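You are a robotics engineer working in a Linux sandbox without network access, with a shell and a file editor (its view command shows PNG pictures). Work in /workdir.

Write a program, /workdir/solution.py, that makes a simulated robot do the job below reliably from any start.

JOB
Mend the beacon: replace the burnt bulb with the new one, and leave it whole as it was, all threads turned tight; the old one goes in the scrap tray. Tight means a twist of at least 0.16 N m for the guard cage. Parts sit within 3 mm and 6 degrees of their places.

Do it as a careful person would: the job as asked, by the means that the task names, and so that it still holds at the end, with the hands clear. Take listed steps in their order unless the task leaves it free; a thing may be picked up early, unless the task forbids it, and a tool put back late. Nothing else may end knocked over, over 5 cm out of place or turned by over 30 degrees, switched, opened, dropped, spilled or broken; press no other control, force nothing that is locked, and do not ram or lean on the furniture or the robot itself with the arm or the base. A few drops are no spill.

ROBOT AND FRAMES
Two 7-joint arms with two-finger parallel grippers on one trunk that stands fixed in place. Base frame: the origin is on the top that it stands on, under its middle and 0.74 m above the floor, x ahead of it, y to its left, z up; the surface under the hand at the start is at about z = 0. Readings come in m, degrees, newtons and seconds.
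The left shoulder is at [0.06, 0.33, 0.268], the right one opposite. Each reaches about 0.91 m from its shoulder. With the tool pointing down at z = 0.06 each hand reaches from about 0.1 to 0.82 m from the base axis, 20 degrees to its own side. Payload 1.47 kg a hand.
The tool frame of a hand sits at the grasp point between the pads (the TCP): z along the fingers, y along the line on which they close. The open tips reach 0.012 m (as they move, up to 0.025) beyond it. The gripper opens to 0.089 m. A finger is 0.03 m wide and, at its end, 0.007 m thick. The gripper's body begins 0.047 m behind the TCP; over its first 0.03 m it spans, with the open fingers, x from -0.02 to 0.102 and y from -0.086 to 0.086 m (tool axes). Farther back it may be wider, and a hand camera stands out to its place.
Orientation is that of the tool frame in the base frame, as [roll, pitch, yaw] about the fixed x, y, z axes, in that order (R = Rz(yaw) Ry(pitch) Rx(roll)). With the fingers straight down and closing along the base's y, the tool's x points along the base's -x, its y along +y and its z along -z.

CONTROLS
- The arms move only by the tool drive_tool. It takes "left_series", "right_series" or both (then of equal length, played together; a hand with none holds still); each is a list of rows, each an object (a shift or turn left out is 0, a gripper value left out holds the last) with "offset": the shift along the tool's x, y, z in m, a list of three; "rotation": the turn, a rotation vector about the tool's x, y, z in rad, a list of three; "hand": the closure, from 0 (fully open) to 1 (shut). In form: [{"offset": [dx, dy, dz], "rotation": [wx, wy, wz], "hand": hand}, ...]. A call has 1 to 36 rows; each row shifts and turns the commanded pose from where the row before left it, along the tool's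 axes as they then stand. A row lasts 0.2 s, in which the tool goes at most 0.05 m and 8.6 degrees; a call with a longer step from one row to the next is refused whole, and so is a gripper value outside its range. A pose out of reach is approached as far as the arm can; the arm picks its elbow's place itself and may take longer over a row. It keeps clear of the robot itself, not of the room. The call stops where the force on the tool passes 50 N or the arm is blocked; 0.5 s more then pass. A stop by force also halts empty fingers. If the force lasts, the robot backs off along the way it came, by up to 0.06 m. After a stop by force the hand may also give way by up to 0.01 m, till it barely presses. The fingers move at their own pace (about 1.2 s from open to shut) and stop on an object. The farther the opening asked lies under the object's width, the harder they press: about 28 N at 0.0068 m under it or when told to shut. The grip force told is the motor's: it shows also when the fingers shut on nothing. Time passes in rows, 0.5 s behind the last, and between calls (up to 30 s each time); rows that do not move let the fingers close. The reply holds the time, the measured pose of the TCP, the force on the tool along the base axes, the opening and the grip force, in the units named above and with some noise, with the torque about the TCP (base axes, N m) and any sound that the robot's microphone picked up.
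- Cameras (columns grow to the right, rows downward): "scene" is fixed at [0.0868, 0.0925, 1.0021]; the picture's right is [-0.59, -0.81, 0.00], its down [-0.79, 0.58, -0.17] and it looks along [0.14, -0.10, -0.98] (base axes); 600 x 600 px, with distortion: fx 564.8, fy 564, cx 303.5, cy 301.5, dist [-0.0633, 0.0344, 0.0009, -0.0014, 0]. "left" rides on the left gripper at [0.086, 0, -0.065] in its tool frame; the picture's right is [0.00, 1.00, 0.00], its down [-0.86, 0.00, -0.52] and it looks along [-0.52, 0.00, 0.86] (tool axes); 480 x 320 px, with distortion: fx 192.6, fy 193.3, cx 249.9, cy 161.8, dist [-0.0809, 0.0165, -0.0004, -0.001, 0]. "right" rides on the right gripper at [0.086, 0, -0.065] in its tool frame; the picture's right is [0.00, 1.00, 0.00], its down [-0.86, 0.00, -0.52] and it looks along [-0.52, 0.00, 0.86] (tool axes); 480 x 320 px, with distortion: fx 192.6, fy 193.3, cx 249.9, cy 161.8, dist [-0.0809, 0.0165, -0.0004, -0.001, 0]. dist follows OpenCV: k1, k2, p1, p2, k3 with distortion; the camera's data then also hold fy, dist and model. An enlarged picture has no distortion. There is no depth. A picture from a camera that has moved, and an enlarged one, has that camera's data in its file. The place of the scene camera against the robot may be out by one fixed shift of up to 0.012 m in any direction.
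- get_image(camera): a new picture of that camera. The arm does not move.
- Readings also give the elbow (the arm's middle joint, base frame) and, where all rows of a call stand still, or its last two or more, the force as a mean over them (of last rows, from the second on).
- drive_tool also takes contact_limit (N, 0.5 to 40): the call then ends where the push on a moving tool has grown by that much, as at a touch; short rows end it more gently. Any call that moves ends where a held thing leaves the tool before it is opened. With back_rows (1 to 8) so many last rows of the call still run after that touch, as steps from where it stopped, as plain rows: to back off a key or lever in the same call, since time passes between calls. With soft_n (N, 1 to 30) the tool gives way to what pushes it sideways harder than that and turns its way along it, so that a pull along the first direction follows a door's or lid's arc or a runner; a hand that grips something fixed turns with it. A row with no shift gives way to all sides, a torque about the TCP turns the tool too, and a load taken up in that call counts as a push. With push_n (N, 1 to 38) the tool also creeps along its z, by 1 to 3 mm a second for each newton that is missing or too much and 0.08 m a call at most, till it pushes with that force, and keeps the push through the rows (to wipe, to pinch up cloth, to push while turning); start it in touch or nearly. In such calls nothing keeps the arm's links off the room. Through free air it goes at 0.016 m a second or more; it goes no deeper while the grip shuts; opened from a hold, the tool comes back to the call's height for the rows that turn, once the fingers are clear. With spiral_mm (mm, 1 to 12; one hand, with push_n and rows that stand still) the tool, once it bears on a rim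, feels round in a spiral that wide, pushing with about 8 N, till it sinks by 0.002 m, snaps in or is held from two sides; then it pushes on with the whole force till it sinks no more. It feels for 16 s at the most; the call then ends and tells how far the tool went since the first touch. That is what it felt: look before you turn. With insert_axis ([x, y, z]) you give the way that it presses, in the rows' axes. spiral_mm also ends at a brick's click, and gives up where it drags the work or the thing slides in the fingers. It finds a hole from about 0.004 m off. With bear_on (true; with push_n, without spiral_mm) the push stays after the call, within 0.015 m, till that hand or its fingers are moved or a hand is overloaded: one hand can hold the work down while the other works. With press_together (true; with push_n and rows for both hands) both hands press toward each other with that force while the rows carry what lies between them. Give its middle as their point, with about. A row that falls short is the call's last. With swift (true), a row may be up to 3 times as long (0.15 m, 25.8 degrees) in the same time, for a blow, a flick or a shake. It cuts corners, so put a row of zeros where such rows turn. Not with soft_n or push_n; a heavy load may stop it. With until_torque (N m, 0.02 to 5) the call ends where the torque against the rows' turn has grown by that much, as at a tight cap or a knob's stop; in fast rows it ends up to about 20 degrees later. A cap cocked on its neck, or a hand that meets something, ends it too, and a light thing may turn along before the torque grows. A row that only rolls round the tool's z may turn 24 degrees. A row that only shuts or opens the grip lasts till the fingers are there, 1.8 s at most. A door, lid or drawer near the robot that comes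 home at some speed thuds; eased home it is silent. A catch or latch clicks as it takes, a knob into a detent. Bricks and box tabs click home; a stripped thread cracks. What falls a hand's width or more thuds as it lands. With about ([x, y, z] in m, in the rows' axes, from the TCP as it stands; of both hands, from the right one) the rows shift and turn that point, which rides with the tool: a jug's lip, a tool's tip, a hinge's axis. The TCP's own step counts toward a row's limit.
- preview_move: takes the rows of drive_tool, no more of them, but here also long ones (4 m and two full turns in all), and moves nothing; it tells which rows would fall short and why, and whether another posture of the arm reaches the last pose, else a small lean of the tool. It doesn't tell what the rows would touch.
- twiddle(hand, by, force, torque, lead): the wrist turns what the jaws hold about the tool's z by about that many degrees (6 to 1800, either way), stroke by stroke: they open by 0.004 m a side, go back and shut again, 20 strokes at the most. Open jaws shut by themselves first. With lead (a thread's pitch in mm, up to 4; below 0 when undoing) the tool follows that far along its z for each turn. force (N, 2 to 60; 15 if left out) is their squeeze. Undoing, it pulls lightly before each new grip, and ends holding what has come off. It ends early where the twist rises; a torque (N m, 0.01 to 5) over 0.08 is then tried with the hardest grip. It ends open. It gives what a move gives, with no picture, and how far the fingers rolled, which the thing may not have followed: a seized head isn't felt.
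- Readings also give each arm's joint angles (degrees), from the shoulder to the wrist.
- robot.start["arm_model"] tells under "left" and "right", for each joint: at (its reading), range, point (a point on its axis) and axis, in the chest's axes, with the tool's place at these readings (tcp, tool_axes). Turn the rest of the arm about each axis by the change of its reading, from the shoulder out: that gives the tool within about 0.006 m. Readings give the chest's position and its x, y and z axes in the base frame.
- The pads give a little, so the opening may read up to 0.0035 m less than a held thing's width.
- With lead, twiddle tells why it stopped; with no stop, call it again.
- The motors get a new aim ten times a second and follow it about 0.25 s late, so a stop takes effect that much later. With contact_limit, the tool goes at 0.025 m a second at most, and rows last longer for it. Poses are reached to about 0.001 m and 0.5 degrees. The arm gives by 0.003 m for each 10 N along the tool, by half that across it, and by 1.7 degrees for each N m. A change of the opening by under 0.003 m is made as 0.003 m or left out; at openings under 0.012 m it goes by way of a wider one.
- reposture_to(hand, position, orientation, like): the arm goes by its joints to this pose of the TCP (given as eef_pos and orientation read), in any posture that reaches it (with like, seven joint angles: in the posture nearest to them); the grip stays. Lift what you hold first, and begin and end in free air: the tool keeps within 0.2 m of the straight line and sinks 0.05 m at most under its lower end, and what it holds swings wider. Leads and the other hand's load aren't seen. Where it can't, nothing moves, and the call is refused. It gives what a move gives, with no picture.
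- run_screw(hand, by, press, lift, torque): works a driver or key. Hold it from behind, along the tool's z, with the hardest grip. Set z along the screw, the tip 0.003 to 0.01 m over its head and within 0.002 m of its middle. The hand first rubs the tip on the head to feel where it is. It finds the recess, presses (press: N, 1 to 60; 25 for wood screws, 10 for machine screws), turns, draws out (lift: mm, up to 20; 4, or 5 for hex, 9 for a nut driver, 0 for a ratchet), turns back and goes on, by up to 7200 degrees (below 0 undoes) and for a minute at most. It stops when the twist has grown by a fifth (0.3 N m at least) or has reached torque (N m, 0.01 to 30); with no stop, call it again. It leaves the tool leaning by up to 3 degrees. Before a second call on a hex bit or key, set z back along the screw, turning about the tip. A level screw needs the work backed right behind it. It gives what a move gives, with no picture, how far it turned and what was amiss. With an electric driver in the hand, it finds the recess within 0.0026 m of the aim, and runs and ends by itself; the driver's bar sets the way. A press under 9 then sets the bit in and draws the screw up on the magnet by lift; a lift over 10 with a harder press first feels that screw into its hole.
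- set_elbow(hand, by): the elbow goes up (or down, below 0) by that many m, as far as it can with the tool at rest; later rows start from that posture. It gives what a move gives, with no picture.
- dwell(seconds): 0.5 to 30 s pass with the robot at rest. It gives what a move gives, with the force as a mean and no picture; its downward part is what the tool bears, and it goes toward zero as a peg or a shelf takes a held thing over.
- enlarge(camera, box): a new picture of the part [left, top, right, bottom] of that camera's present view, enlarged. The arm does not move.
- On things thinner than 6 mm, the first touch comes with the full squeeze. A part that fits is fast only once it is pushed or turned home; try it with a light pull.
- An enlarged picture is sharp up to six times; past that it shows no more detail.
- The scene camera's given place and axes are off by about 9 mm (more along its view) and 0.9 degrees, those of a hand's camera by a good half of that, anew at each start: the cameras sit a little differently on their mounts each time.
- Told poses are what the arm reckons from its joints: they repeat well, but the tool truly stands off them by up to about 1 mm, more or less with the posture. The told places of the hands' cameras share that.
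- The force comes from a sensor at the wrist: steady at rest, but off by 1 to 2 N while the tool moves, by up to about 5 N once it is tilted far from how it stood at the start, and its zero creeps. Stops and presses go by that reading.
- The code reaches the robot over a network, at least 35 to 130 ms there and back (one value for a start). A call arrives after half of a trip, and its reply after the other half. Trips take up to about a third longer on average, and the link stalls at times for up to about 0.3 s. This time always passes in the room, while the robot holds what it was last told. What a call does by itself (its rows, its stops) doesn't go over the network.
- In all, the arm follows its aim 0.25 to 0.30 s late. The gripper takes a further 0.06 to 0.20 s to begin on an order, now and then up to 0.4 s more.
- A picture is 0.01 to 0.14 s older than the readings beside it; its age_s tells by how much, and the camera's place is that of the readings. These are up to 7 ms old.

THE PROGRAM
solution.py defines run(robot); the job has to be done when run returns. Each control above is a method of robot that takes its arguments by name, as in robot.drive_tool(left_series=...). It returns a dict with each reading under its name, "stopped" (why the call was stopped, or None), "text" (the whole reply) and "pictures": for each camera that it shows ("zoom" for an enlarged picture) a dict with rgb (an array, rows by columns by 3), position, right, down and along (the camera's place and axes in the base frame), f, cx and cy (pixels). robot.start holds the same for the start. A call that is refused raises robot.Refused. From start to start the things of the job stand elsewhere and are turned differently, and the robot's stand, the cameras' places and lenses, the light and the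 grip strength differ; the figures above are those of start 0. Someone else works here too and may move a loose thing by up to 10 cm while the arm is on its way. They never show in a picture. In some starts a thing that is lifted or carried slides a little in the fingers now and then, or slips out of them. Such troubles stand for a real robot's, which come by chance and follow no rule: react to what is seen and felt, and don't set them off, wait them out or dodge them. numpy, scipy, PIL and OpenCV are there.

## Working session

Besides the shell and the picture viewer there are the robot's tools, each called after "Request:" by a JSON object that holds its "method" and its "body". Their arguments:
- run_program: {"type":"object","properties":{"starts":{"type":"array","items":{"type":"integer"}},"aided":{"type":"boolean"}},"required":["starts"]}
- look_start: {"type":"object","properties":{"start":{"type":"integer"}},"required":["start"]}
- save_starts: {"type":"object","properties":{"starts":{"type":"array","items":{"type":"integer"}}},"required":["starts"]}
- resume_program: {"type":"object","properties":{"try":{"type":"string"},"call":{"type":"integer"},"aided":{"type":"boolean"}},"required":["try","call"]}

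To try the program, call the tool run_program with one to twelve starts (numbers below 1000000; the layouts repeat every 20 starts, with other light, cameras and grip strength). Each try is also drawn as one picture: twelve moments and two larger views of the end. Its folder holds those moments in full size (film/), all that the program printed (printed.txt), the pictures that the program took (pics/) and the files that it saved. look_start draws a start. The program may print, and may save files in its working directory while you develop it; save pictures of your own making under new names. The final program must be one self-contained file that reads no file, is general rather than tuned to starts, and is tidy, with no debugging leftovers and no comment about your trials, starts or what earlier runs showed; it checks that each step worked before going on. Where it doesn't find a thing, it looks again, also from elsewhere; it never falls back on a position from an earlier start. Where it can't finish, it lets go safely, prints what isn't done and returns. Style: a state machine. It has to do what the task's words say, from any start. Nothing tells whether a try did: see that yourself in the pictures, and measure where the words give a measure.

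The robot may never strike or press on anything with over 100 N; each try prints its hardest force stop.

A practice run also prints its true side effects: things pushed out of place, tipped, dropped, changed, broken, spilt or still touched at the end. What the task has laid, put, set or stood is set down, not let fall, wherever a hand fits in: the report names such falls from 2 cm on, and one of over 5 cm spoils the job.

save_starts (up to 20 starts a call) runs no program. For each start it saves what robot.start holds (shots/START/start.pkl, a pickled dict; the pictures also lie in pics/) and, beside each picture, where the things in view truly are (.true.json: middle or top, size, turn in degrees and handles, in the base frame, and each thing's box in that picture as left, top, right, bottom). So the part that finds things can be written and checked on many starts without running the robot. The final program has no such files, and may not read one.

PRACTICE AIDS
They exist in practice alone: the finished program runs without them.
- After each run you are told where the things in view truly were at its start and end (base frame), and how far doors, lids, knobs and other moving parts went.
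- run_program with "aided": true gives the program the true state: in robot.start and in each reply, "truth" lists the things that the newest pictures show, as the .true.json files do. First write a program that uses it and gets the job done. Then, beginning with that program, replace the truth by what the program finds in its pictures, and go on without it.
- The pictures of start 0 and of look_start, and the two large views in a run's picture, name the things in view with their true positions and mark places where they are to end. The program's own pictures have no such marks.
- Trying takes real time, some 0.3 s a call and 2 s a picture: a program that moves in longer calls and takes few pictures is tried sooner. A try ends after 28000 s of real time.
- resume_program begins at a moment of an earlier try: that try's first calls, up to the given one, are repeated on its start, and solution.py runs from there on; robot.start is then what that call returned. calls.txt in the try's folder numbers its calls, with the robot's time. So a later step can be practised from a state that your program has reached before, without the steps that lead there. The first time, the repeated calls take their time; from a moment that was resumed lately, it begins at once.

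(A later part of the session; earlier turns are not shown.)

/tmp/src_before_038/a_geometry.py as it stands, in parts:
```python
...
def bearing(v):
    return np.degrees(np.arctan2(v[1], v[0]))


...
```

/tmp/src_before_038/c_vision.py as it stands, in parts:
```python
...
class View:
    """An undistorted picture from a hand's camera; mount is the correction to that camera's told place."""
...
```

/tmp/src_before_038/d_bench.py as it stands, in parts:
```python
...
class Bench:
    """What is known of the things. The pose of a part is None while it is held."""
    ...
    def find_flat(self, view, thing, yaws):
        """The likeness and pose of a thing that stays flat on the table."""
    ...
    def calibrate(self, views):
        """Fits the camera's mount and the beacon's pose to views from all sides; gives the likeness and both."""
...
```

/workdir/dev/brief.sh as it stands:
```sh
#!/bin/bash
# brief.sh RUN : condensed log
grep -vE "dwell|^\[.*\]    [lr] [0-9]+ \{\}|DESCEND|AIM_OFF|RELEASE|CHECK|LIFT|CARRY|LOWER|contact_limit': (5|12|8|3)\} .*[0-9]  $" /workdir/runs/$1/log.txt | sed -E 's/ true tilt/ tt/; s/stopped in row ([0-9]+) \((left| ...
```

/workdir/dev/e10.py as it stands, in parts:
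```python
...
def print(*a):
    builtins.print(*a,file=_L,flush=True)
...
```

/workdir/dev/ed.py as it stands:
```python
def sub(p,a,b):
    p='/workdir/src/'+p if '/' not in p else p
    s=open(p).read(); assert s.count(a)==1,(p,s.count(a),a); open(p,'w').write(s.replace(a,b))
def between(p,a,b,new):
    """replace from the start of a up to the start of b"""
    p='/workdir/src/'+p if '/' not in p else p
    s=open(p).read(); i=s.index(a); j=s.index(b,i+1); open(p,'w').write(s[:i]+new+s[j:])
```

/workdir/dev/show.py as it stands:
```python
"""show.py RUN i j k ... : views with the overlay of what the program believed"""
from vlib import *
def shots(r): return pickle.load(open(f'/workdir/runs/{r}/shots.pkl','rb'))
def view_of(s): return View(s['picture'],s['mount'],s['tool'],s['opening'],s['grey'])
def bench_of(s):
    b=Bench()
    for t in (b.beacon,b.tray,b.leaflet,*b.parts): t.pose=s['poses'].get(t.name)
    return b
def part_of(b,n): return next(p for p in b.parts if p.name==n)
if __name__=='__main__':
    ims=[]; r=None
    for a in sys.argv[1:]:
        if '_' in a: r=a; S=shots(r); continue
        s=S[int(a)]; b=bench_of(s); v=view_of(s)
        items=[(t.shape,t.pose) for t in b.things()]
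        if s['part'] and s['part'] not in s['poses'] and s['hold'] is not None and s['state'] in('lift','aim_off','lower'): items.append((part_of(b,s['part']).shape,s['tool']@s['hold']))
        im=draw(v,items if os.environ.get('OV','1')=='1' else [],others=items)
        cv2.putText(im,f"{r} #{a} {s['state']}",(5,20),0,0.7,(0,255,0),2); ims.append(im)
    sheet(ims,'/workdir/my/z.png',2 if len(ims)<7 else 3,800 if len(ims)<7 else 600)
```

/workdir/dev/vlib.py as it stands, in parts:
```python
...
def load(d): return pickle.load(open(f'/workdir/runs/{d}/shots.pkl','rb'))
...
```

```bash
cd /workdir/dev && sed -i "s#p='/workdir/src/'+p if '/' not in p else p#p='/workdir/src/'+p+('' if p.endswith('.py') else '.py') if '/' not in p else p#" ed.py && python3 p1.py && cat > t17.py <<'EOF'
from show import *
D=pickle.load(open('/tmp/surveys.pkl','rb'))
half=int(sys.argv[1])
for d in D[half::2]:
    S=d['shots']; 
    if d['run']<'018': continue
    i=0
    while i<len(S):
        s=S[i]; b=Bench(); v=View(s['picture'],np.eye(4),s['tool'],s['opening'],s['grey'])
        l,p=b.find_flat(v,b.beacon,range(-180,0,6))
        msg=f"{d['run']} #{i} flat {l:.2f} err {((p[:2,3]-d['cage'][:2])*1000).round(0)} yaw {bearing(p[:3,0]):.0f}"
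        n=0
        while i+1+n<len(S) and n<4 and S[i+1+n]['state']=='calibrate' and abs(S[i+1+n]['picture']['position'][2]-0.42)>0.05: n+=1
        if n==4:
            b=bench_of(S[i+1]); V=[View(t['picture'],np.eye(4),t['tool'],t['opening'],t['grey']) for t in S[i+1:i+5]]
            t0=time.time(); l,m,p=b.calibrate(V)
            msg+=f" | cal {l:.2f} mount {(m[:3,3]*1000).round(1)} {np.degrees(Rotation.from_matrix(m[:3,:3]).as_rotvec()).round(2)} err {((p[:2,3]-d['cage'][:2])*1000).round(1)} yaw {bearing(p[:3,0]):.1f} {time.time()-t0:.1f}s"
        print(msg,flush=True); i+=1+n
EOF
export OMP_NUM_THREADS=1; python3 t17.py 0 > /tmp/a0 & python3 t17.py 1 > /tmp/a1; wait; sort /tmp/a0 /tmp/a1
```

```text
018_start0 #0 flat 0.81 err [-4.  3.] yaw -90 | cal 0.83 mount [ -1.6   0.2 -12.1] [-0.75 -0.19  0.3 ] err [-0.3  0.5] yaw -90.2 5.7s
018_start1 #0 flat 0.79 err [-4. -2.] yaw -90 | cal 0.84 mount [ 3.   2.  -2.2] [-0.26 -0.15 -0.26] err [-0.4  0.3] yaw -90.1 5.1s
018_start2 #0 flat 0.77 err [-3.  1.] yaw -90 | cal 0.67 mount [-1.9  1.5 -6. ] [-0.54  0.01 -0.07] err [0.9 0.4] yaw -89.6 4.9s
018_start3 #0 flat 0.71 err [ 2. -4.] yaw -90 | cal 0.72 mount [ 1.1 -2.   1.1] [-0.05  0.42  0.22] err [-0.1 -0.6] yaw -90.1 4.7s
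020_start13 #0 flat 0.75 err [ 2. -3.] yaw -90 | cal 0.81 mount [ 2.8 -4.6  3. ] [-0.35  0.04  0.22] err [0.6 0.3] yaw -90.2 5.5s
020_start14 #0 flat 0.78 err [-1. -5.] yaw -89 | cal 0.76 mount [ 1.9 -0.7  7.4] [-0.35 -0.14  0.85] err [ 1.  -0.8] yaw -90.2 5.3s
020_start15 #0 flat 0.74 err [-2. -6.] yaw -90 | cal 0.77 mount [ 4.6  4.6 -0.4] [0.01 0.13 0.08] err [-0.3  0.6] yaw -90.1 4.8s
020_start16 #0 flat 0.79 err [-4. -3.] yaw -90 | cal 0.77 mount [-0.6 -1.  -3.6] [-0.74  0.47 -0.27] err [-0.4  0.6] yaw -89.9 5.0s
023_start14 #0 flat 0.80 err [-1. -5.] yaw -89 | cal 0.73 mount [ 1.3 -0.5  7.5] [-0.34  0.03  0.59] err [ 1.  -0.7] yaw -89.9 4.8s
023_start17 #0 flat 0.79 err [-8. -6.] yaw -90 | cal 0.81 mount [2.1 4.7 8.2] [-0.22  0.46  0.27] err [-0.3 -0.2] yaw -90.2 4.9s
023_start18 #0 flat 0.77 err [3. 3.] yaw -90 | cal 0.87 mount [-3.3 -1.   0.3] [0.46 0.02 0.45] err [-0.3 -0.2] yaw -90.0 5.3s
023_start19 #0 flat 0.78 err [-4.  6.] yaw -90 | cal 0.81 mount [-6.3  0.9  2.9] [ 0.42 -0.23  0.21] err [-0.9 -0.5] yaw -90.1 5.4s
025_start22 #0 flat 0.77 err [-6.  2.] yaw -90 | cal 0.76 mount [0.8 2.8 2.1] [-0.2  -0.42  0.05] err [-0.8  0.3] yaw -90.1 5.1s
026_start40 #0 flat 0.81 err [2. 0.] yaw -90 | cal 0.78 mount [ -0.2  -4.3 -13.2] [-0.6  -0.12  0.1 ] err [ 0.1 -0.3] yaw -90.0 4.9s
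026_start41 #0 flat 0.81 err [-4.  3.] yaw -90 | cal 0.83 mount [-2.3  3.1 -7. ] [ 0.03 -0.37  0.41] err [-0.3  0.5] yaw -90.1 4.9s
026_start42 #0 flat 0.79 err [-2. -2.] yaw -90 | cal 0.76 mount [-0.  -1.6 14. ] [-0.11  0.22  0.05] err [0.9 0. ] yaw -90.1 5.1s
026_start43 #0 flat 0.71 err [-0. -2.] yaw -90 | cal 0.76 mount [ 1.3 -0.2  0.4] [-0.23  0.16 -0.25] err [ 0.5 -0.2] yaw -89.9 5.3s
026_start44 #0 flat 0.74 err [2. 4.] yaw -90 | cal 0.82 mount [-3.1  1.  -2.1] [ 0.48 -0.29 -0.28] err [-0.7  0. ] yaw -90.1 5.1s
026_start45 #0 flat 0.69 err [-4.  3.] yaw -90 | cal 0.84 mount [-3.4 -0.9 -8.7] [-0.17 -0.15 -0.03] err [-0.   0.2] yaw -89.8 4.6s
026_start46 #0 flat 0.75 err [1. 4.] yaw -90 | cal 0.80 mount [-3.4 -3.1 -4.8] [-0.06  0.12 -0.26] err [-0.2 -0.2] yaw -89.9 4.9s
026_start47 #0 flat 0.72 err [-0. -4.] yaw -90 | cal 0.78 mount [5.6 1.  6.6] [ 0.   -0.33  0.08] err [0.3 0.8] yaw -90.2 5.3s
026_start48 #0 flat 0.68 err [-0.  1.] yaw -90 | cal 0.73 mount [-0.3  2.5 -7. ] [ 0.18  0.02 -0.05] err [-0.7 -0.4] yaw -89.9 5.2s
026_start49 #0 flat 0.67 err [-2.  9.] yaw -90 | cal 0.74 mount [-5.3  1.6 -2.6] [ 0.59 -0.25 -0.13] err [-0.7  0.3] yaw -90.0 5.1s
026_start50 #0 flat 0.70 err [-2. -6.] yaw -90 | cal 0.74 mount [ 2.1  0.7 10.3] [-0.26  0.04  0.36] err [ 0.6 -1. ] yaw -90.4 5.2s
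026_start51 #0 flat 0.77 err [ 6. -3.] yaw -90 | cal 0.82 mount [ 6.7 -3.8 -8.8] [-0.02 -0.05  0.25] err [-0.5  0.1] yaw -90.0 4.8s
027_start52 #0 flat 0.71 err [ 2. -4.] yaw -90 | cal 0.82 mount [3.6 3.  4.1] [ 0.18  0.16 -0.24] err [-0.5  1.2] yaw -89.8 4.9s
027_start53 #0 flat 0.69 err [-7. -3.] yaw -90
027_start53 #1 flat 0.66 err [-1. -3.] yaw -91 | cal 0.69 mount [ 2.5 -1.8 12.8] [-0.72 -0.01 -0.06] err [ 0.  -0.1] yaw -89.9 4.7s
027_start54 #0 flat 0.79 err [-1.  1.] yaw -90 | cal 0.77 mount [-2.   1.2  1.7] [ 0.1  -0.03  0.65] err [ 0.1 -0.3] yaw -90.4 5.3s
027_start55 #0 flat 0.78 err [-3.  5.] yaw -90 | cal 0.81 mount [-2.5  0.3  1.3] [ 0.09 -0.38 -0.11] err [ 0.  -0.1] yaw -90.1 5.3s
027_start56 #0 flat 0.75 err [0. 3.] yaw -90 | cal 0.80 mount [-3.  -2.   5.5] [ 0.05 -0.17  0.67] err [-0.3  0.4] yaw -90.6 5.6s
027_start57 #0 flat 0.79 err [ 6. -5.] yaw -90 | cal 0.77 mount [ 5.1 -3.7  2.7] [0.09 0.11 0.2 ] err [-0.2 -0.6] yaw -90.1 5.1s
027_start58 #0 flat 0.77 err [2. 1.] yaw -90 | cal 0.81 mount [-0.9 -0.6 -2.1] [ 0.09 -0.17 -0.3 ] err [ 0.8 -0.7] yaw -89.8 5.3s
027_start59 #0 flat 0.75 err [8. 0.] yaw -90 | cal 0.81 mount [  1.6  -3.9 -10.3] [ 0.34 -0.27  0.44] err [0.2 0.6] yaw -90.4 5.1s
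037_start100 #0 flat 0.76 err [-3. -1.] yaw -90 | cal 0.74 mount [-1.5  3.7  0.5] [0.02 0.14 0.19] err [ 0.6 -0.9] yaw -90.1 5.2s
037_start101 #0 flat 0.78 err [ 1. -3.] yaw -89 | cal 0.00 mount [-15.3   5.3  -2.3] [ 0.96 -0.22  0.17] err [341.9  54. ] yaw -71.8 5.1s
037_start101 #5 flat 0.52 err [3. 3.] yaw -89 | cal 0.82 mount [  3.6   2.4 -13.7] [-0.04 -0.08  0.5 ] err [0.9 1. ] yaw -89.8 4.7s
037_start102 #0 flat 0.82 err [ 3. -0.] yaw -90 | cal 0.82 mount [-2.6 -3.5 -0.8] [ 0.02  0.32 -0.28] err [-0.2  0.1] yaw -90.1 5.0s
037_start103 #0 flat 0.73 err [-3. -2.] yaw -90 | cal 0.76 mount [-0.1  1.2  5.8] [-0.32  0.22  0.12] err [-0.3  0.5] yaw -90.0 4.3s
037_start104 #0 flat 0.70 err [-4. -0.] yaw -90 | cal 0.84 mount [-3.5 -0.2 -1. ] [-0.04  0.16  0.02] err [-0.8 -0.2] yaw -89.6 4.9s
037_start105 #0 flat 0.75 err [ 5. -4.] yaw -90 | cal 0.81 mount [ 0.5 -7.  -1.8] [-0.31  0.37  0.32] err [0.6 0.1] yaw -90.0 5.1s
037_start106 #0 flat 0.73 err [7. 8.] yaw -90 | cal 0.75 mount [ -3.6  -8.  -10.4] [ 0.08 -0.02 -0.15] err [-0.1 -0.7] yaw -89.6 4.9s
037_start106 #10 flat 0.71 err [6. 6.] yaw -90 | cal 0.77 mount [ -3.3  -8.4 -10.5] [ 0.05 -0.16  0.11] err [-0.2 -0.6] yaw -89.9 4.9s
037_start106 #15 flat 0.77 err [  5. -11.] yaw -90 | cal 0.82 mount [ -2.9  -8.4 -10.6] [ 0.03 -0.26  0.26] err [-0.1 -0.7] yaw -90.1 4.6s
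037_start106 #20 flat 0.37 err [544. 628.] yaw -87
037_start106 #21 flat 0.65 err [-5.  3.] yaw -90 | cal 0.78 mount [ -3.1  -8.3 -10.8] [ 0.01 -0.22  0.19] err [-0.2 -0.7] yaw -90.0 5.1s
037_start106 #5 flat 0.54 err [ 7. -5.] yaw -90 | cal 0.80 mount [ -3.1  -8.5 -10.5] [ 0.01 -0.14  0.07] err [-0.3 -0.8] yaw -89.9 4.4s
037_start107 #0 flat 0.74 err [-3. -2.] yaw -91 | cal 0.76 mount [ 1.   0.9 -2.8] [-0.4  -0.13 -0.4 ] err [0.2 0.1] yaw -90.2 4.9s
037_start108 #0 flat 0.76 err [-5. -1.] yaw -90 | cal 0.77 mount [-0.2  3.1  5. ] [-0.05  0.03 -0.54] err [-0.2 -0.2] yaw -89.9 5.4s
037_start109 #0 flat 0.71 err [4. 2.] yaw -90 | cal 0.75 mount [-0.6 -3.2  1.8] [ 0.07 -0.02  0.21] err [ 0.2 -0.7] yaw -89.7 4.6s
037_start110 #0 flat 0.75 err [-1.  3.] yaw -91 | cal 0.79 mount [ 0.5  4.4 -7.6] [ 0.44 -0.27 -0.57] err [0.3 0.6] yaw -90.1 4.7s
037_start111 #0 flat 0.79 err [ 3. -3.] yaw -90 | cal 0.79 mount [-0.2 -1.7 -3.1] [-0.07  0.41  0.42] err [ 0.  -0.7] yaw -90.3 5.1s
```

```bash
cd /workdir && dev/brief.sh 037_start100 200 | awk '/DROP/{f=1} f' | grep -v "preview" | cut -c1-175 | head -120
```

```text
[135  258.4] DROP burnt bulb (320.4 -71.8 154.5) tilt 42.2 yaw -90 ERR (31.4 -121.8 37.5) tt 0 yaw -90.0
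[139  263.0] UPSET burnt bulb TRAY left elbow (75.2 281.1 561.0) the part has left the fingers
[139  263.0] RECOVER burnt bulb TRAY left elbow (75.2 281.1 561.0)
[141  266.6] SEARCH burnt bulb TRAY left elbow (48.1 303.0 564.0)
[146  276.3]   candidates #27 6.4s burnt bulb [0] 0.44 (270.2 -66.2 29.1) tilt 1.4 yaw 11 ERR (-11.8 2.8 14.1) tt 99 yaw -102.0 | 0.32 (291.0 -71.2 29.0) tilt 0.7 yaw 16 ERR (
[147  276.3]   confirm #28 0.5s burnt bulb 0.33 (271.1 -65.8 29.2) tilt 3.1 yaw 10 ERR (-10.9 3.2 14.2) tt 99 yaw -102.0
[153  291.5]   pinpoint #30 45.6s burnt bulb 0.56 (282.7 -70.7 15.5) tilt 97.7 yaw -16 ERR (0.7 -1.7 0.5) tt 99 yaw -102.0
[154  291.5]   confirm #31 0.4s burnt bulb 0.29 (294.5 -81.8 29.0) tilt 0.6 yaw 44 ERR (12.5 -12.8 14.0) tt 99 yaw -102.0
[155  291.5]   confirm #32 0.5s burnt bulb 0.21 (321.3 12.3 29.1) tilt 0.5 yaw 40 ERR (39.3 81.3 14.1) tt 99 yaw -102.0
[155  291.5]   candidates #32 7.0s burnt bulb [97] 0.34 (444.0 -0.2 15.8) tilt 97.4 yaw -99 ERR (162.0 68.8 0.8) tt 99 yaw -102.0 | 0.33 (280.9 -56.1 16.0) tilt 96.8 yaw -79 E
[156  291.5]   confirm #33 0.4s burnt bulb 0.24 (443.0 -2.2 15.7) tilt 97.6 yaw -111
[157  291.5]   confirm #34 0.6s burnt bulb 0.29 (281.9 -65.1 16.1) tilt 96.5 yaw -90 ERR (-0.1 3.9 1.1) tt 99 yaw -102.0
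[158  291.5]   confirm #35 0.4s burnt bulb 0.22 (281.9 -65.4 15.7) tilt 96.4 yaw -91 ERR (-0.1 3.6 0.7) tt 99 yaw -102.0
[158  291.5]   candidates #35 0.5s burnt bulb [180] 0.19 (264.3 -13.6 29.0) tilt 179.6 yaw 152 ERR (-17.7 55.4 14.0) tt 99 yaw -102.0 | 0.14 (375.2 -179.9 29.0) tilt 179.5 yaw
[159  291.5]   confirm #36 0.4s burnt bulb 0.23 (287.9 -8.4 29.0) tilt 177.9 yaw 121 ERR (5.9 60.6 14.0) tt 99 yaw -102.0
[160  291.5]   confirm #37 0.1s burnt bulb 0.00 (375.9 -180.3 29.0) tilt 179.6 yaw 152 ERR (93.9 -111.3 14.0) tt 99 yaw -102.0
[161  291.5]   confirm #38 0.2s burnt bulb 0.20 (287.3 -88.4 29.1) tilt 178.3 yaw 154 ERR (5.3 -19.4 14.1) tt 99 yaw -102.0
[165  338.6]   find_flat #39 0.7s scrap tray 0.93 (300.0 -182.1 0.0) tilt 0.0 yaw 90 ERR (-0.0 -2.1) tt 0 yaw -90.0
[165  338.6] APPROACH burnt bulb TRAY left elbow (168.0 234.7 528.0)
[166  338.6] MAKE_ROOM burnt bulb TRAY left elbow (168.0 234.7 528.0)
[166  338.6] SHOVE burnt bulb TRAY left elbow (168.0 234.7 528.0)
[170  349.7]    l 15 {'cl': 4} p=(348.7 -70.2 44.2) F=[0.0, -0.6, 0.0] Tz=0.0 w=0.0 j7=-30.4 e=0.52  
[171  354.7]    l 22 {'cl': 6} p=(282.3 -70.4 44.2) F=[0.5, -0.4, 0.2] Tz=0.0 w=0.0 j7=-23.7 e=0.54  
[172  357.1] SEARCH burnt bulb TRAY left elbow (109.9 260.0 553.0)
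[176  360.8]   confirm #41 0.4s burnt bulb 0.22 (242.0 -70.3 15.5) tilt 97.0 yaw -74 ERR (-0.0 -1.3 0.5) tt 99 yaw -89.0
[176  360.8]   candidates #41 5.2s burnt bulb [0] 0.25 (304.8 52.9 107.7) tilt 21.4 yaw -130 ERR (62.8 121.9 92.7) tt 99 yaw -89.0 | 0.25 (234.6 -34.0 29.0) tilt 2.3 yaw 5 ERR
[177  360.8]   confirm #42 0.5s burnt bulb 0.24 (310.3 53.1 121.7) tilt 22.6 yaw -123
[178  360.8]   confirm #43 0.3s burnt bulb 0.25 (255.4 -56.6 29.0) tilt 3.7 yaw 34 ERR (13.4 12.4 14.0) tt 99 yaw -89.0
[179  360.8]   confirm #44 0.3s burnt bulb 0.32 (228.9 -69.9 29.1) tilt 1.8 yaw 86 ERR (-13.1 -0.9 14.1) tt 99 yaw -89.0
[185  375.8]   pinpoint #46 37.4s burnt bulb 0.56 (242.2 -70.4 15.4) tilt 98.0 yaw -10 ERR (0.2 -1.4 0.4) tt 99 yaw -89.0
[185  375.8]   candidates #46 5.0s burnt bulb [97] 0.43 (241.8 -70.2 15.9) tilt 94.5 yaw -3 ERR (-0.2 -1.2 0.9) tt 99 yaw -89.0 | 0.37 (272.7 -36.9 15.9) tilt 97.1 yaw 103 ERR
[186  375.8]   confirm #47 0.3s burnt bulb 0.58 (242.3 -70.5 15.7) tilt 96.9 yaw -8 ERR (0.3 -1.5 0.7) tt 99 yaw -89.0
[192  412.5]   pinpoint #49 42.2s burnt bulb 0.57 (242.4 -70.4 15.5) tilt 98.5 yaw -6 ERR (0.4 -1.4 0.5) tt 99 yaw -89.0
[193  412.5]   confirm #50 0.3s burnt bulb 0.28 (287.8 -39.7 15.9) tilt 97.2 yaw 94 ERR (45.8 29.3 0.9) tt 99 yaw -89.0
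[194  412.5]   confirm #51 0.7s burnt bulb 0.18 (233.1 30.7 15.9) tilt 96.8 yaw 16 ERR (-8.9 99.7 0.9) tt 99 yaw -89.0
[194  412.5]   candidates #51 0.7s burnt bulb [180] 0.25 (281.0 -12.1 29.0) tilt 179.8 yaw 167 ERR (39.0 56.9 14.0) tt 99 yaw -89.0 | 0.21 (334.9 -111.2 29.0) tilt 179.4 yaw 1
[195  412.5]   confirm #52 0.3s burnt bulb 0.26 (285.3 -12.9 29.1) tilt 179.7 yaw 169 ERR (43.3 56.1 14.1) tt 99 yaw -89.0
[196  412.5]   confirm #53 0.4s burnt bulb 0.12 (319.1 -94.0 29.0) tilt 177.6 yaw 150 ERR (77.1 -25.0 14.0) tt 99 yaw -89.0
[197  412.5]   confirm #54 0.3s burnt bulb 0.16 (311.5 -94.0 29.0) tilt 177.2 yaw 149 ERR (69.5 -25.0 14.0) tt 99 yaw -89.0
[200  449.6]   find_flat #55 0.7s scrap tray 0.92 (300.1 -182.0 0.0) tilt 0.0 yaw 90 ERR (0.1 -2.0) tt 0 yaw -90.0
[200  449.6] APPROACH burnt bulb TRAY left elbow (166.9 229.0 526.9)
[205  456.4]   confirm #56 0.3s burnt bulb 0.63 (241.1 -69.9 15.6) tilt 97.6 yaw -5 ERR (-0.9 -0.9 0.6) tt 99 yaw -89.0
[208  459.2]   confirm #57 0.4s burnt bulb 0.63 (241.6 -70.0 15.7) tilt 97.6 yaw -4 ERR (-0.4 -1.0 0.7) tt 99 yaw -89.0
[212  464.6]   between_jaws #58 0.1s burnt bulb 0.55 (241.2 -70.0 15.4) tilt 97.5 yaw -2 ERR (-0.8 -1.0 0.4) tt 99 yaw -89.0
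[214  467.5]    l 7 {'cl': 12} p=(219.8 -68.7 57.6) F=[0.0, -0.1, 0.1] Tz=0.01 w=0.0079 j7=-66.7 e=0.55 STOP5 the held thing left  
[214  467.5] UPSET burnt bulb TRAY left elbow (108.0 244.9 549.1) the part has left the fingers
[214  467.5] RECOVER burnt bulb TRAY left elbow (108.0 244.9 549.1)
[216  470.7] SEARCH burnt bulb TRAY left elbow (75.0 277.1 561.0)
[220  474.0]   confirm #60 0.4s burnt bulb 0.51 (244.5 -71.0 33.0) tilt 98.8 yaw -12 ERR (1.5 -1.0 18.0) tt 99 yaw -89.0
[226  482.4]   pinpoint #62 47.3s burnt bulb 0.57 (243.2 -70.7 15.8) tilt 97.9 yaw -6 ERR (0.2 -0.7 0.8) tt 99 yaw -89.0
[226  482.4]   candidates #62 4.1s burnt bulb [0] 0.36 (240.3 -69.9 29.0) tilt 1.7 yaw 18 ERR (-2.7 0.1 14.0) tt 99 yaw -89.0 | 0.35 (237.5 15.5 29.1) tilt 2.4 yaw 0 ERR (-5.5
[227  482.4]   confirm #63 0.3s burnt bulb 0.29 (257.3 -81.4 29.2) tilt 1.4 yaw 55 ERR (14.3 -11.4 14.2) tt 99 yaw -89.0
[228  482.4]   confirm #64 0.3s burnt bulb 0.24 (241.5 22.9 29.1) tilt 3.0 yaw 7 ERR (-1.5 92.9 14.1) tt 99 yaw -89.0
[229  482.4]   confirm #65 0.3s burnt bulb 0.19 (259.0 18.8 28.9) tilt 0.4 yaw 13 ERR (16.0 88.8 13.9) tt 99 yaw -89.0
[229  482.4]   candidates #65 7.9s burnt bulb [97] 0.45 (242.5 -70.9 15.9) tilt 94.9 yaw -5 ERR (-0.5 -0.9 0.9) tt 99 yaw -89.0 | 0.35 (324.3 -36.8 15.9) tilt 97.2 yaw 102 ERR
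[230  482.4]   confirm #66 0.4s burnt bulb 0.56 (243.0 -70.7 15.8) tilt 96.2 yaw -6 ERR (-0.0 -0.7 0.8) tt 99 yaw -89.0
[236  528.7]   pinpoint #68 33.5s burnt bulb 0.56 (243.3 -70.7 15.2) tilt 98.4 yaw -2 ERR (0.3 -0.7 0.2) tt 99 yaw -89.0
[237  528.7]   confirm #69 0.2s burnt bulb 0.19 (324.2 -36.9 15.9) tilt 97.2 yaw 101 ERR (81.2 33.1 0.9) tt 99 yaw -89.0
[238  528.7]   confirm #70 0.3s burnt bulb 0.24 (264.5 -74.8 15.8) tilt 94.8 yaw -4 ERR (21.5 -4.8 0.8) tt 99 yaw -89.0
[238  528.7]   candidates #70 0.5s burnt bulb [180] 0.30 (341.6 -111.0 29.0) tilt 179.4 yaw 148 ERR (98.6 -41.0 14.0) tt 99 yaw -89.0 | 0.25 (241.6 -216.0 29.0) tilt 179.1 yaw
[239  528.7]   confirm #71 0.2s burnt bulb 0.14 (347.1 -112.1 28.9) tilt 178.6 yaw 147 ERR (104.1 -42.1 13.9) tt 99 yaw -89.0
[240  528.7]   confirm #72 0.2s burnt bulb 0.02 (240.0 -238.9 29.0) tilt 178.8 yaw 132 ERR (-3.0 -168.9 14.0) tt 99 yaw -89.0
[241  528.7]   confirm #73 0.2s burnt bulb 0.13 (335.7 -107.8 29.0) tilt 179.0 yaw 133 ERR (92.7 -37.8 14.0) tt 99 yaw -89.0
[244  567.9]   find_flat #74 1.2s scrap tray 0.91 (300.0 -181.5 0.0) tilt 0.0 yaw 90 ERR (-0.0 -1.5) tt 0 yaw -90.0
[244  567.9] APPROACH burnt bulb TRAY left elbow (171.0 234.9 527.1)
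[248  574.0]   confirm #75 0.5s burnt bulb 0.60 (241.6 -70.6 15.6) tilt 97.5 yaw -4 ERR (-1.4 -0.6 0.6) tt 99 yaw -89.0
[252  579.7]   between_jaws #76 0.1s burnt bulb 0.56 (242.3 -70.5 15.1) tilt 98.0 yaw -5 ERR (-0.7 -0.5 0.1) tt 99 yaw -89.0
[255  583.2]   in_hand #77 1.6s burnt bulb 0.48 hold (-35.4 0.1 49.5) swing 60.1 | (241.4 -70.6 45.0) tilt 97.6 yaw -4 ERR (-0.6 -0.6 -0.0) tt 98 yaw -90.0
[258  592.9]   in_hand #78 1.1s burnt bulb 0.41 hold (-35.5 0.0 49.9) swing 60.2 | (301.2 -181.4 139.4) tilt 0.2 yaw -60 ERR (0.2 -0.4 0.4) tt 1 yaw 0.0
[259  592.9]   find_flat #79 1.3s scrap tray 0.33 (642.2 3.8 0.0) tilt 0.0 yaw 110 ERR (342.2 183.8) tt 0 yaw -90.0
[262  602.8]   find_flat #80 0.6s scrap tray 0.95 (300.1 -181.8 0.0) tilt 0.0 yaw 90 ERR (0.1 -1.8) tt 0 yaw -90.0
[265  609.6]   in_hand #81 0.7s burnt bulb 0.43 hold (-35.6 0.0 49.8) swing 60.2 | (300.6 -181.0 139.6) tilt 0.3 yaw -60 ERR (0.6 -1.0 1.6) tt 1 yaw 0.0
[266  609.6]   find_flat #82 0.8s scrap tray 0.23 (654.1 5.9 -0.0) tilt 0.0 yaw 26 ERR (354.1 185.9) tt 0 yaw -90.0
[269  617.3]   find_flat #83 0.6s scrap tray 0.94 (300.0 -181.6 0.0) tilt 0.0 yaw 90 ERR (-0.0 -1.6) tt 0 yaw -90.0
[272  625.0] DROP burnt bulb (314.7 -189.6 213.0) tilt 22.5 yaw -90 ERR (-33.3 -37.6 -77.0) tt 39 yaw -81.0
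[276  629.4] UPSET burnt bulb TRAY left elbow (232.0 273.8 505.0) the part has left the fingers
[276  629.4] RECOVER burnt bulb TRAY left elbow (232.0 273.8 505.0)
[278  633.0] SEARCH burnt bulb TRAY left elbow (189.0 289.0 532.8)
[281  637.3]   candidates #84 0.5s burnt bulb [0] 
[281  637.3]   candidates #84 2.9s burnt bulb [97] 0.38 (307.7 -177.1 16.0) tilt 96.2 yaw 81 ERR (-1.3 -2.1 -3.0) tt 99 yaw 158.0 | 0.28 (343.4 -190.7 15.9) tilt 97.1 yaw -23 
[282  637.3]   confirm #85 0.2s burnt bulb 0.65 (308.7 -175.8 15.9) tilt 95.7 yaw 72 ERR (-0.3 -0.8 -3.1) tt 99 yaw 158.0
[288  649.0]   pinpoint #87 0.2s burnt bulb 0.64 (308.1 -175.6 19.7) tilt 99.1 yaw 74 ERR (-0.9 -0.6 0.7) tt 99 yaw 158.0
[292  656.0]   find_flat #88 0.7s scrap tray 0.93 (299.5 -181.7 0.0) tilt 0.0 yaw 90 ERR (-0.5 -1.7) tt 0 yaw -90.0
[292  656.0] APPROACH new bulb SOCKET left elbow (298.1 278.0 438.9)
[298  656.0] MAKE_ROOM new bulb SOCKET left elbow (298.1 278.0 438.9)
[298  656.0] SHOVE new bulb SOCKET left elbow (298.1 278.0 438.9)
[302  668.4]    l 15 {'cl': 4} p=(204.7 149.9 63.7) F=[0.1, -0.1, -0.1] Tz=0.01 w=0.0 j7=-74.1 e=0.53  
[303  673.0]    l 19 {'cl': 6} p=(188.8 177.6 63.8) F=[0.0, -0.2, -0.4] Tz=0.01 w=0.0 j7=-86.9 e=0.51  
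[305  676.5] SEARCH new bulb SOCKET left elbow (16.1 561.9 450.0)
[309  679.6]   confirm #90 0.2s new bulb 0.30 (176.4 207.7 29.0) tilt 0.3 yaw 63 ERR (0.4 9.7 -0.0) tt 0 yaw 89.0
[315  687.4]   pinpoint #92 1.9s new bulb 0.67 (176.9 197.9 28.1) tilt 0.4 yaw 30 ERR (0.9 -0.1 -0.9) tt 0 yaw 89.0
[315  687.4] APPROACH new bulb SOCKET left elbow (0.2 597.0 385.8)
[321  691.1] MAKE_ROOM new bulb SOCKET left elbow (0.2 597.0 385.8)
[321  691.1] SHOVE new bulb SOCKET left elbow (0.2 597.0 385.8)
[325  699.6]    l 16 {'cl': 4} p=(204.0 150.7 44.6) F=[0.0, -0.4, -0.3] Tz=0.0 w=0.0 j7=12.1 e=0.55  
[326  704.0]    l 19 {'cl': 6} p=(191.9 171.3 44.6) F=[-0.1, -0.2, -0.1] Tz=0.0 w=0.0 j7=3.6 e=0.54  
[328  707.4] SEARCH new bulb SOCKET left elbow (18.8 548.0 467.1)
[332  711.9]   confirm #94 0.2s new bulb 0.34 (176.9 207.9 29.0) tilt 2.2 yaw 47 ERR (0.9 9.9 0.0) tt 0 yaw 89.0
[338  720.0]   pinpoint #96 21.4s new bulb 0.56 (176.9 197.9 28.0) tilt 0.4 yaw 29 ERR (0.9 -0.1 -1.0) tt 0 yaw 89.0
[338  720.0]   candidates #96 0.7s new bulb [0] 0.53 (176.7 197.4 28.9) tilt 0.9 yaw 28 ERR (0.7 -0.6 -0.1) tt 0 yaw 89.0 | 0.35 (178.6 205.7 29.0) tilt 1.6 yaw -11 ERR (2.6 7
[339  720.0]   confirm #97 0.2s new bulb 0.54 (177.3 197.6 29.1) tilt 0.3 yaw 88 ERR (1.3 -0.4 0.1) tt 0 yaw 89.0
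[345  748.8]   pinpoint #99 29.0s new bulb 0.61 (176.8 198.0 28.3) tilt 0.3 yaw 30 ERR (0.8 0.0 -0.7) tt 0 yaw 89.0
[346  748.8]   confirm #100 0.3s new bulb 0.63 (176.2 197.9 29.4) tilt 0.4 yaw 30 ERR (0.2 -0.1 0.4) tt 0 yaw 89.0
[346  748.8] APPROACH new bulb SOCKET left elbow (99.0 614.9 342.9)
[353  779.9] MAKE_ROOM new bulb SOCKET left elbow (99.0 614.9 342.9)
[353  779.9] SHOVE new bulb SOCKET left elbow (99.0 614.9 342.9)
[357  788.9]    l 15 {'cl': 4} p=(215.1 159.1 63.7) F=[-0.6, -0.4, 0.1] Tz=0.01 w=0.0 j7=-63.9 e=0.53  
[358  793.3]    l 19 {'cl': 6} p=(193.8 180.6 63.6) F=[-0.3, -0.4, -0.6] Tz=0.0 w=0.0 j7=-73.9 e=0.52  
[360  796.8] SEARCH new bulb SOCKET left elbow (11.1 561.0 450.0)
[364  799.7]   confirm #102 0.2s new bulb 0.30 (175.1 201.5 29.0) tilt 1.1 yaw 50 ERR (-0.9 3.5 0.0) tt 0 yaw 89.0
[364  799.7]   candidates #102 0.7s new bulb [0] 0.53 (177.5 197.9 28.9) tilt 0.8 yaw 30 ERR (1.5 -0.1 -0.1) tt 0 yaw 89.0 | 0.53 (177.5 197.9 28.9) tilt 0.8 yaw 30 ERR (1.5 -
[365  799.7]   confirm #103 0.2s new bulb 0.57 (177.1 198.4 29.0) tilt 0.6 yaw 90 ERR (1.1 0.4 -0.0) tt 0 yaw 89.0
[371  808.6]   pinpoint #105 25.2s new bulb 0.59 (176.9 198.0 28.2) tilt 0.3 yaw 29 ERR (0.9 0.0 -0.8) tt 0 yaw 89.0
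[372  808.6]   confirm #106 0.2s new bulb 0.57 (177.3 197.8 29.2) tilt 0.1 yaw 89 ERR (1.3 -0.2 0.2) tt 0 yaw 89.0
[378  840.7]   pinpoint #108 34.5s new bulb 0.59 (176.8 198.2 27.9) tilt 0.4 yaw 29 ERR (0.8 0.2 -1.1) tt 0 yaw 89.0
[379  840.7]   confirm #109 0.3s new bulb 0.63 (176.1 197.9 29.3) tilt 0.3 yaw 29 ERR (0.1 -0.1 0.3) tt 0 yaw 89.0
[385  877.6]   pinpoint #111 36.9s new bulb 0.60 (176.9 198.2 28.3) tilt 0.2 yaw 29 ERR (0.9 0.2 -0.7) tt 0 yaw 89.0
[385  877.6]   candidates #111 6.8s new bulb [97] 0.28 (118.1 321.4 15.9) tilt 96.9 yaw -169 ERR (-57.9 123.4 -13.1) tt 0 yaw 89.0 | 0.27 (52.1 277.4 16.0) tilt 96.9 yaw -102 
[386  877.6]   confirm #112 0.2s new bulb 0.35 (117.8 311.9 15.9) tilt 96.9 yaw -176 ERR (-58.2 113.9 -13.1) tt 0 yaw 89.0
[411  877.6]   confirm #113 0.2s new bulb 0.00 (52.1 277.4 16.0) tilt 96.9 yaw -102 ERR (-123.9 79.4 -13.0) tt 0 yaw 89.0
```

```bash
cd /workdir && grep -n "preview" runs/037_start100/log.txt | head -12 | cut -c1-260; grep -h "preview" runs/*/log.txt | sed -E 's/.*\(row [0-9]+: ([^;]*);.*/\1/' | sort | uniq -c | sort -rn | head; grep -c "preview" runs/02[67]*/log.txt runs/037*/log.txt | tr '\n' ' '; sed -n 290,300p runs/037_start100/calls.txt | cut -c1-300
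```

```text
202:[293  656.0]    preview: left hand would fall short: row 19 (row 19: the arm would meet the robot's body; short by 0.003 m and 0.0 degrees; another posture of the arm reaches the last p
203:[294  656.0]    preview: left hand would fall short: row 19 (row 19: the arm would meet the robot's body; short by 0.003 m and 0.0 degrees; another posture of the arm reaches the last p
204:[295  656.0]    preview: left hand would fall short: row 19 (row 19: the arm would meet the robot's body; short by 0.003 m and 0.0 degrees; another posture of the arm reaches the last p
205:[296  656.0]    preview: left hand would fall short: row 26, 27 (row 26: the arm would meet the robot's body; short by 0.016 m and 0.0 degrees; another posture of the arm reaches the la
206:[297  656.0]    preview: left hand would fall short: row 18 (row 18: the arm would meet the robot's body; short by 0.064 m and 0.0 degrees; another posture of the arm reaches the last p
207:[298  656.0]    preview: left hand would fall short: row 19 (row 19: the arm would meet the robot's body; short by 0.003 m and 0.0 degrees; another posture of the arm reaches the last p
217:[317  691.1]    preview: left hand would fall short: row 4, 5 (row 4: the arm would meet the robot's body; short by 0.038 m and 0.0 degrees; another posture of the arm reaches the last 
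218:[318  691.1]    preview: left hand would fall short: row 11, 12 (row 11: the arm would meet the robot's body; short by 0.026 m and 0.0 degrees; another posture of the arm reaches the la
219:[319  691.1]    preview: left hand would fall short: row 11, 12, 13 (row 11: the arm would meet the robot's body; short by 0.011 m and 0.0 degrees; another posture of the arm reaches th
220:[320  691.1]    preview: left hand would fall short: row 19, 20, 21 (row 19: the arm would meet the robot's body; short by 0.011 m and 0.0 degrees; another posture of the arm reaches th
221:[321  691.1]    preview: left hand would fall short: row 19, 20 (row 19: the arm would meet the robot's body; short by 0.028 m and 0.0 degrees; another posture of the arm reaches the la
235:[348  779.9]    preview: left hand would fall short: row 6, 7 (row 6: the arm would meet the robot's body; short by 0.027 m and 0.0 degrees; another posture of the arm reaches the last 
    447 the arm is stretched
    445 the arm would meet the robot's body
    172 joint 1 at its end (1 is at the shoulder)
    128 the arm would meet the other arm
     55 joint 2, 4 at its end (1 is at the shoulder)
     31 joint 7 at its end (1 is at the shoulder)
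     11 joint 6 at its end (1 is at the shoulder)
     10 joint 4 at its end (1 is at the shoulder)
      8 joint 1, 7 at its end (1 is at the shoulder)
      7 joint 5, 6 at its end (1 is at the shoulder)
runs/026_start40/log.txt:0 runs/026_start41/log.txt:0 runs/026_start42/log.txt:0 runs/026_start43/log.txt:0 runs/026_start44/log.txt:10 runs/026_start45/log.txt:0 runs/026_start46/log.txt:0 runs/026_start47/log.txt:0 runs/026_start48/log.txt:0 runs/026_start49/log.txt:0 runs/026_start50/log.txt:0 runs/026_start51/log.txt:0 runs/027_start52/log.txt:0 runs/027_start53/log.txt:4 runs/027_start54/log.txt:0 runs/027_start55/log.txt:13 runs/027_start56/log.txt:0 runs/027_start57/log.txt:0 runs/027_start58/log.txt:0 runs/027_start59/log.txt:19 runs/037_start100/log.txt:199 runs/037_start101/log.txt:36 runs/037_start102/log.txt:145 runs/037_start103/log.txt:0 runs/037_start104/log.txt:46 runs/037_start105/log.txt:195 runs/037_start106/log.txt:196 runs/037_start107/log.txt:0 runs/037_start108/log.txt:0 runs/037_start109/log.txt:0 runs/037_start110/log.txt:12 runs/037_start111/log.txt:24 290 654.9 s drive_tool
291 656.0 s dwell
292 656.0 s enlarge
293 656.9 s preview_move
294 657.0 s preview_move
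295 657.0 s preview_move
296 657.1 s preview_move
297 657.2 s preview_move
298 657.2 s preview_move
299 658.8 s drive_tool
300 660.2 s preview_move
```

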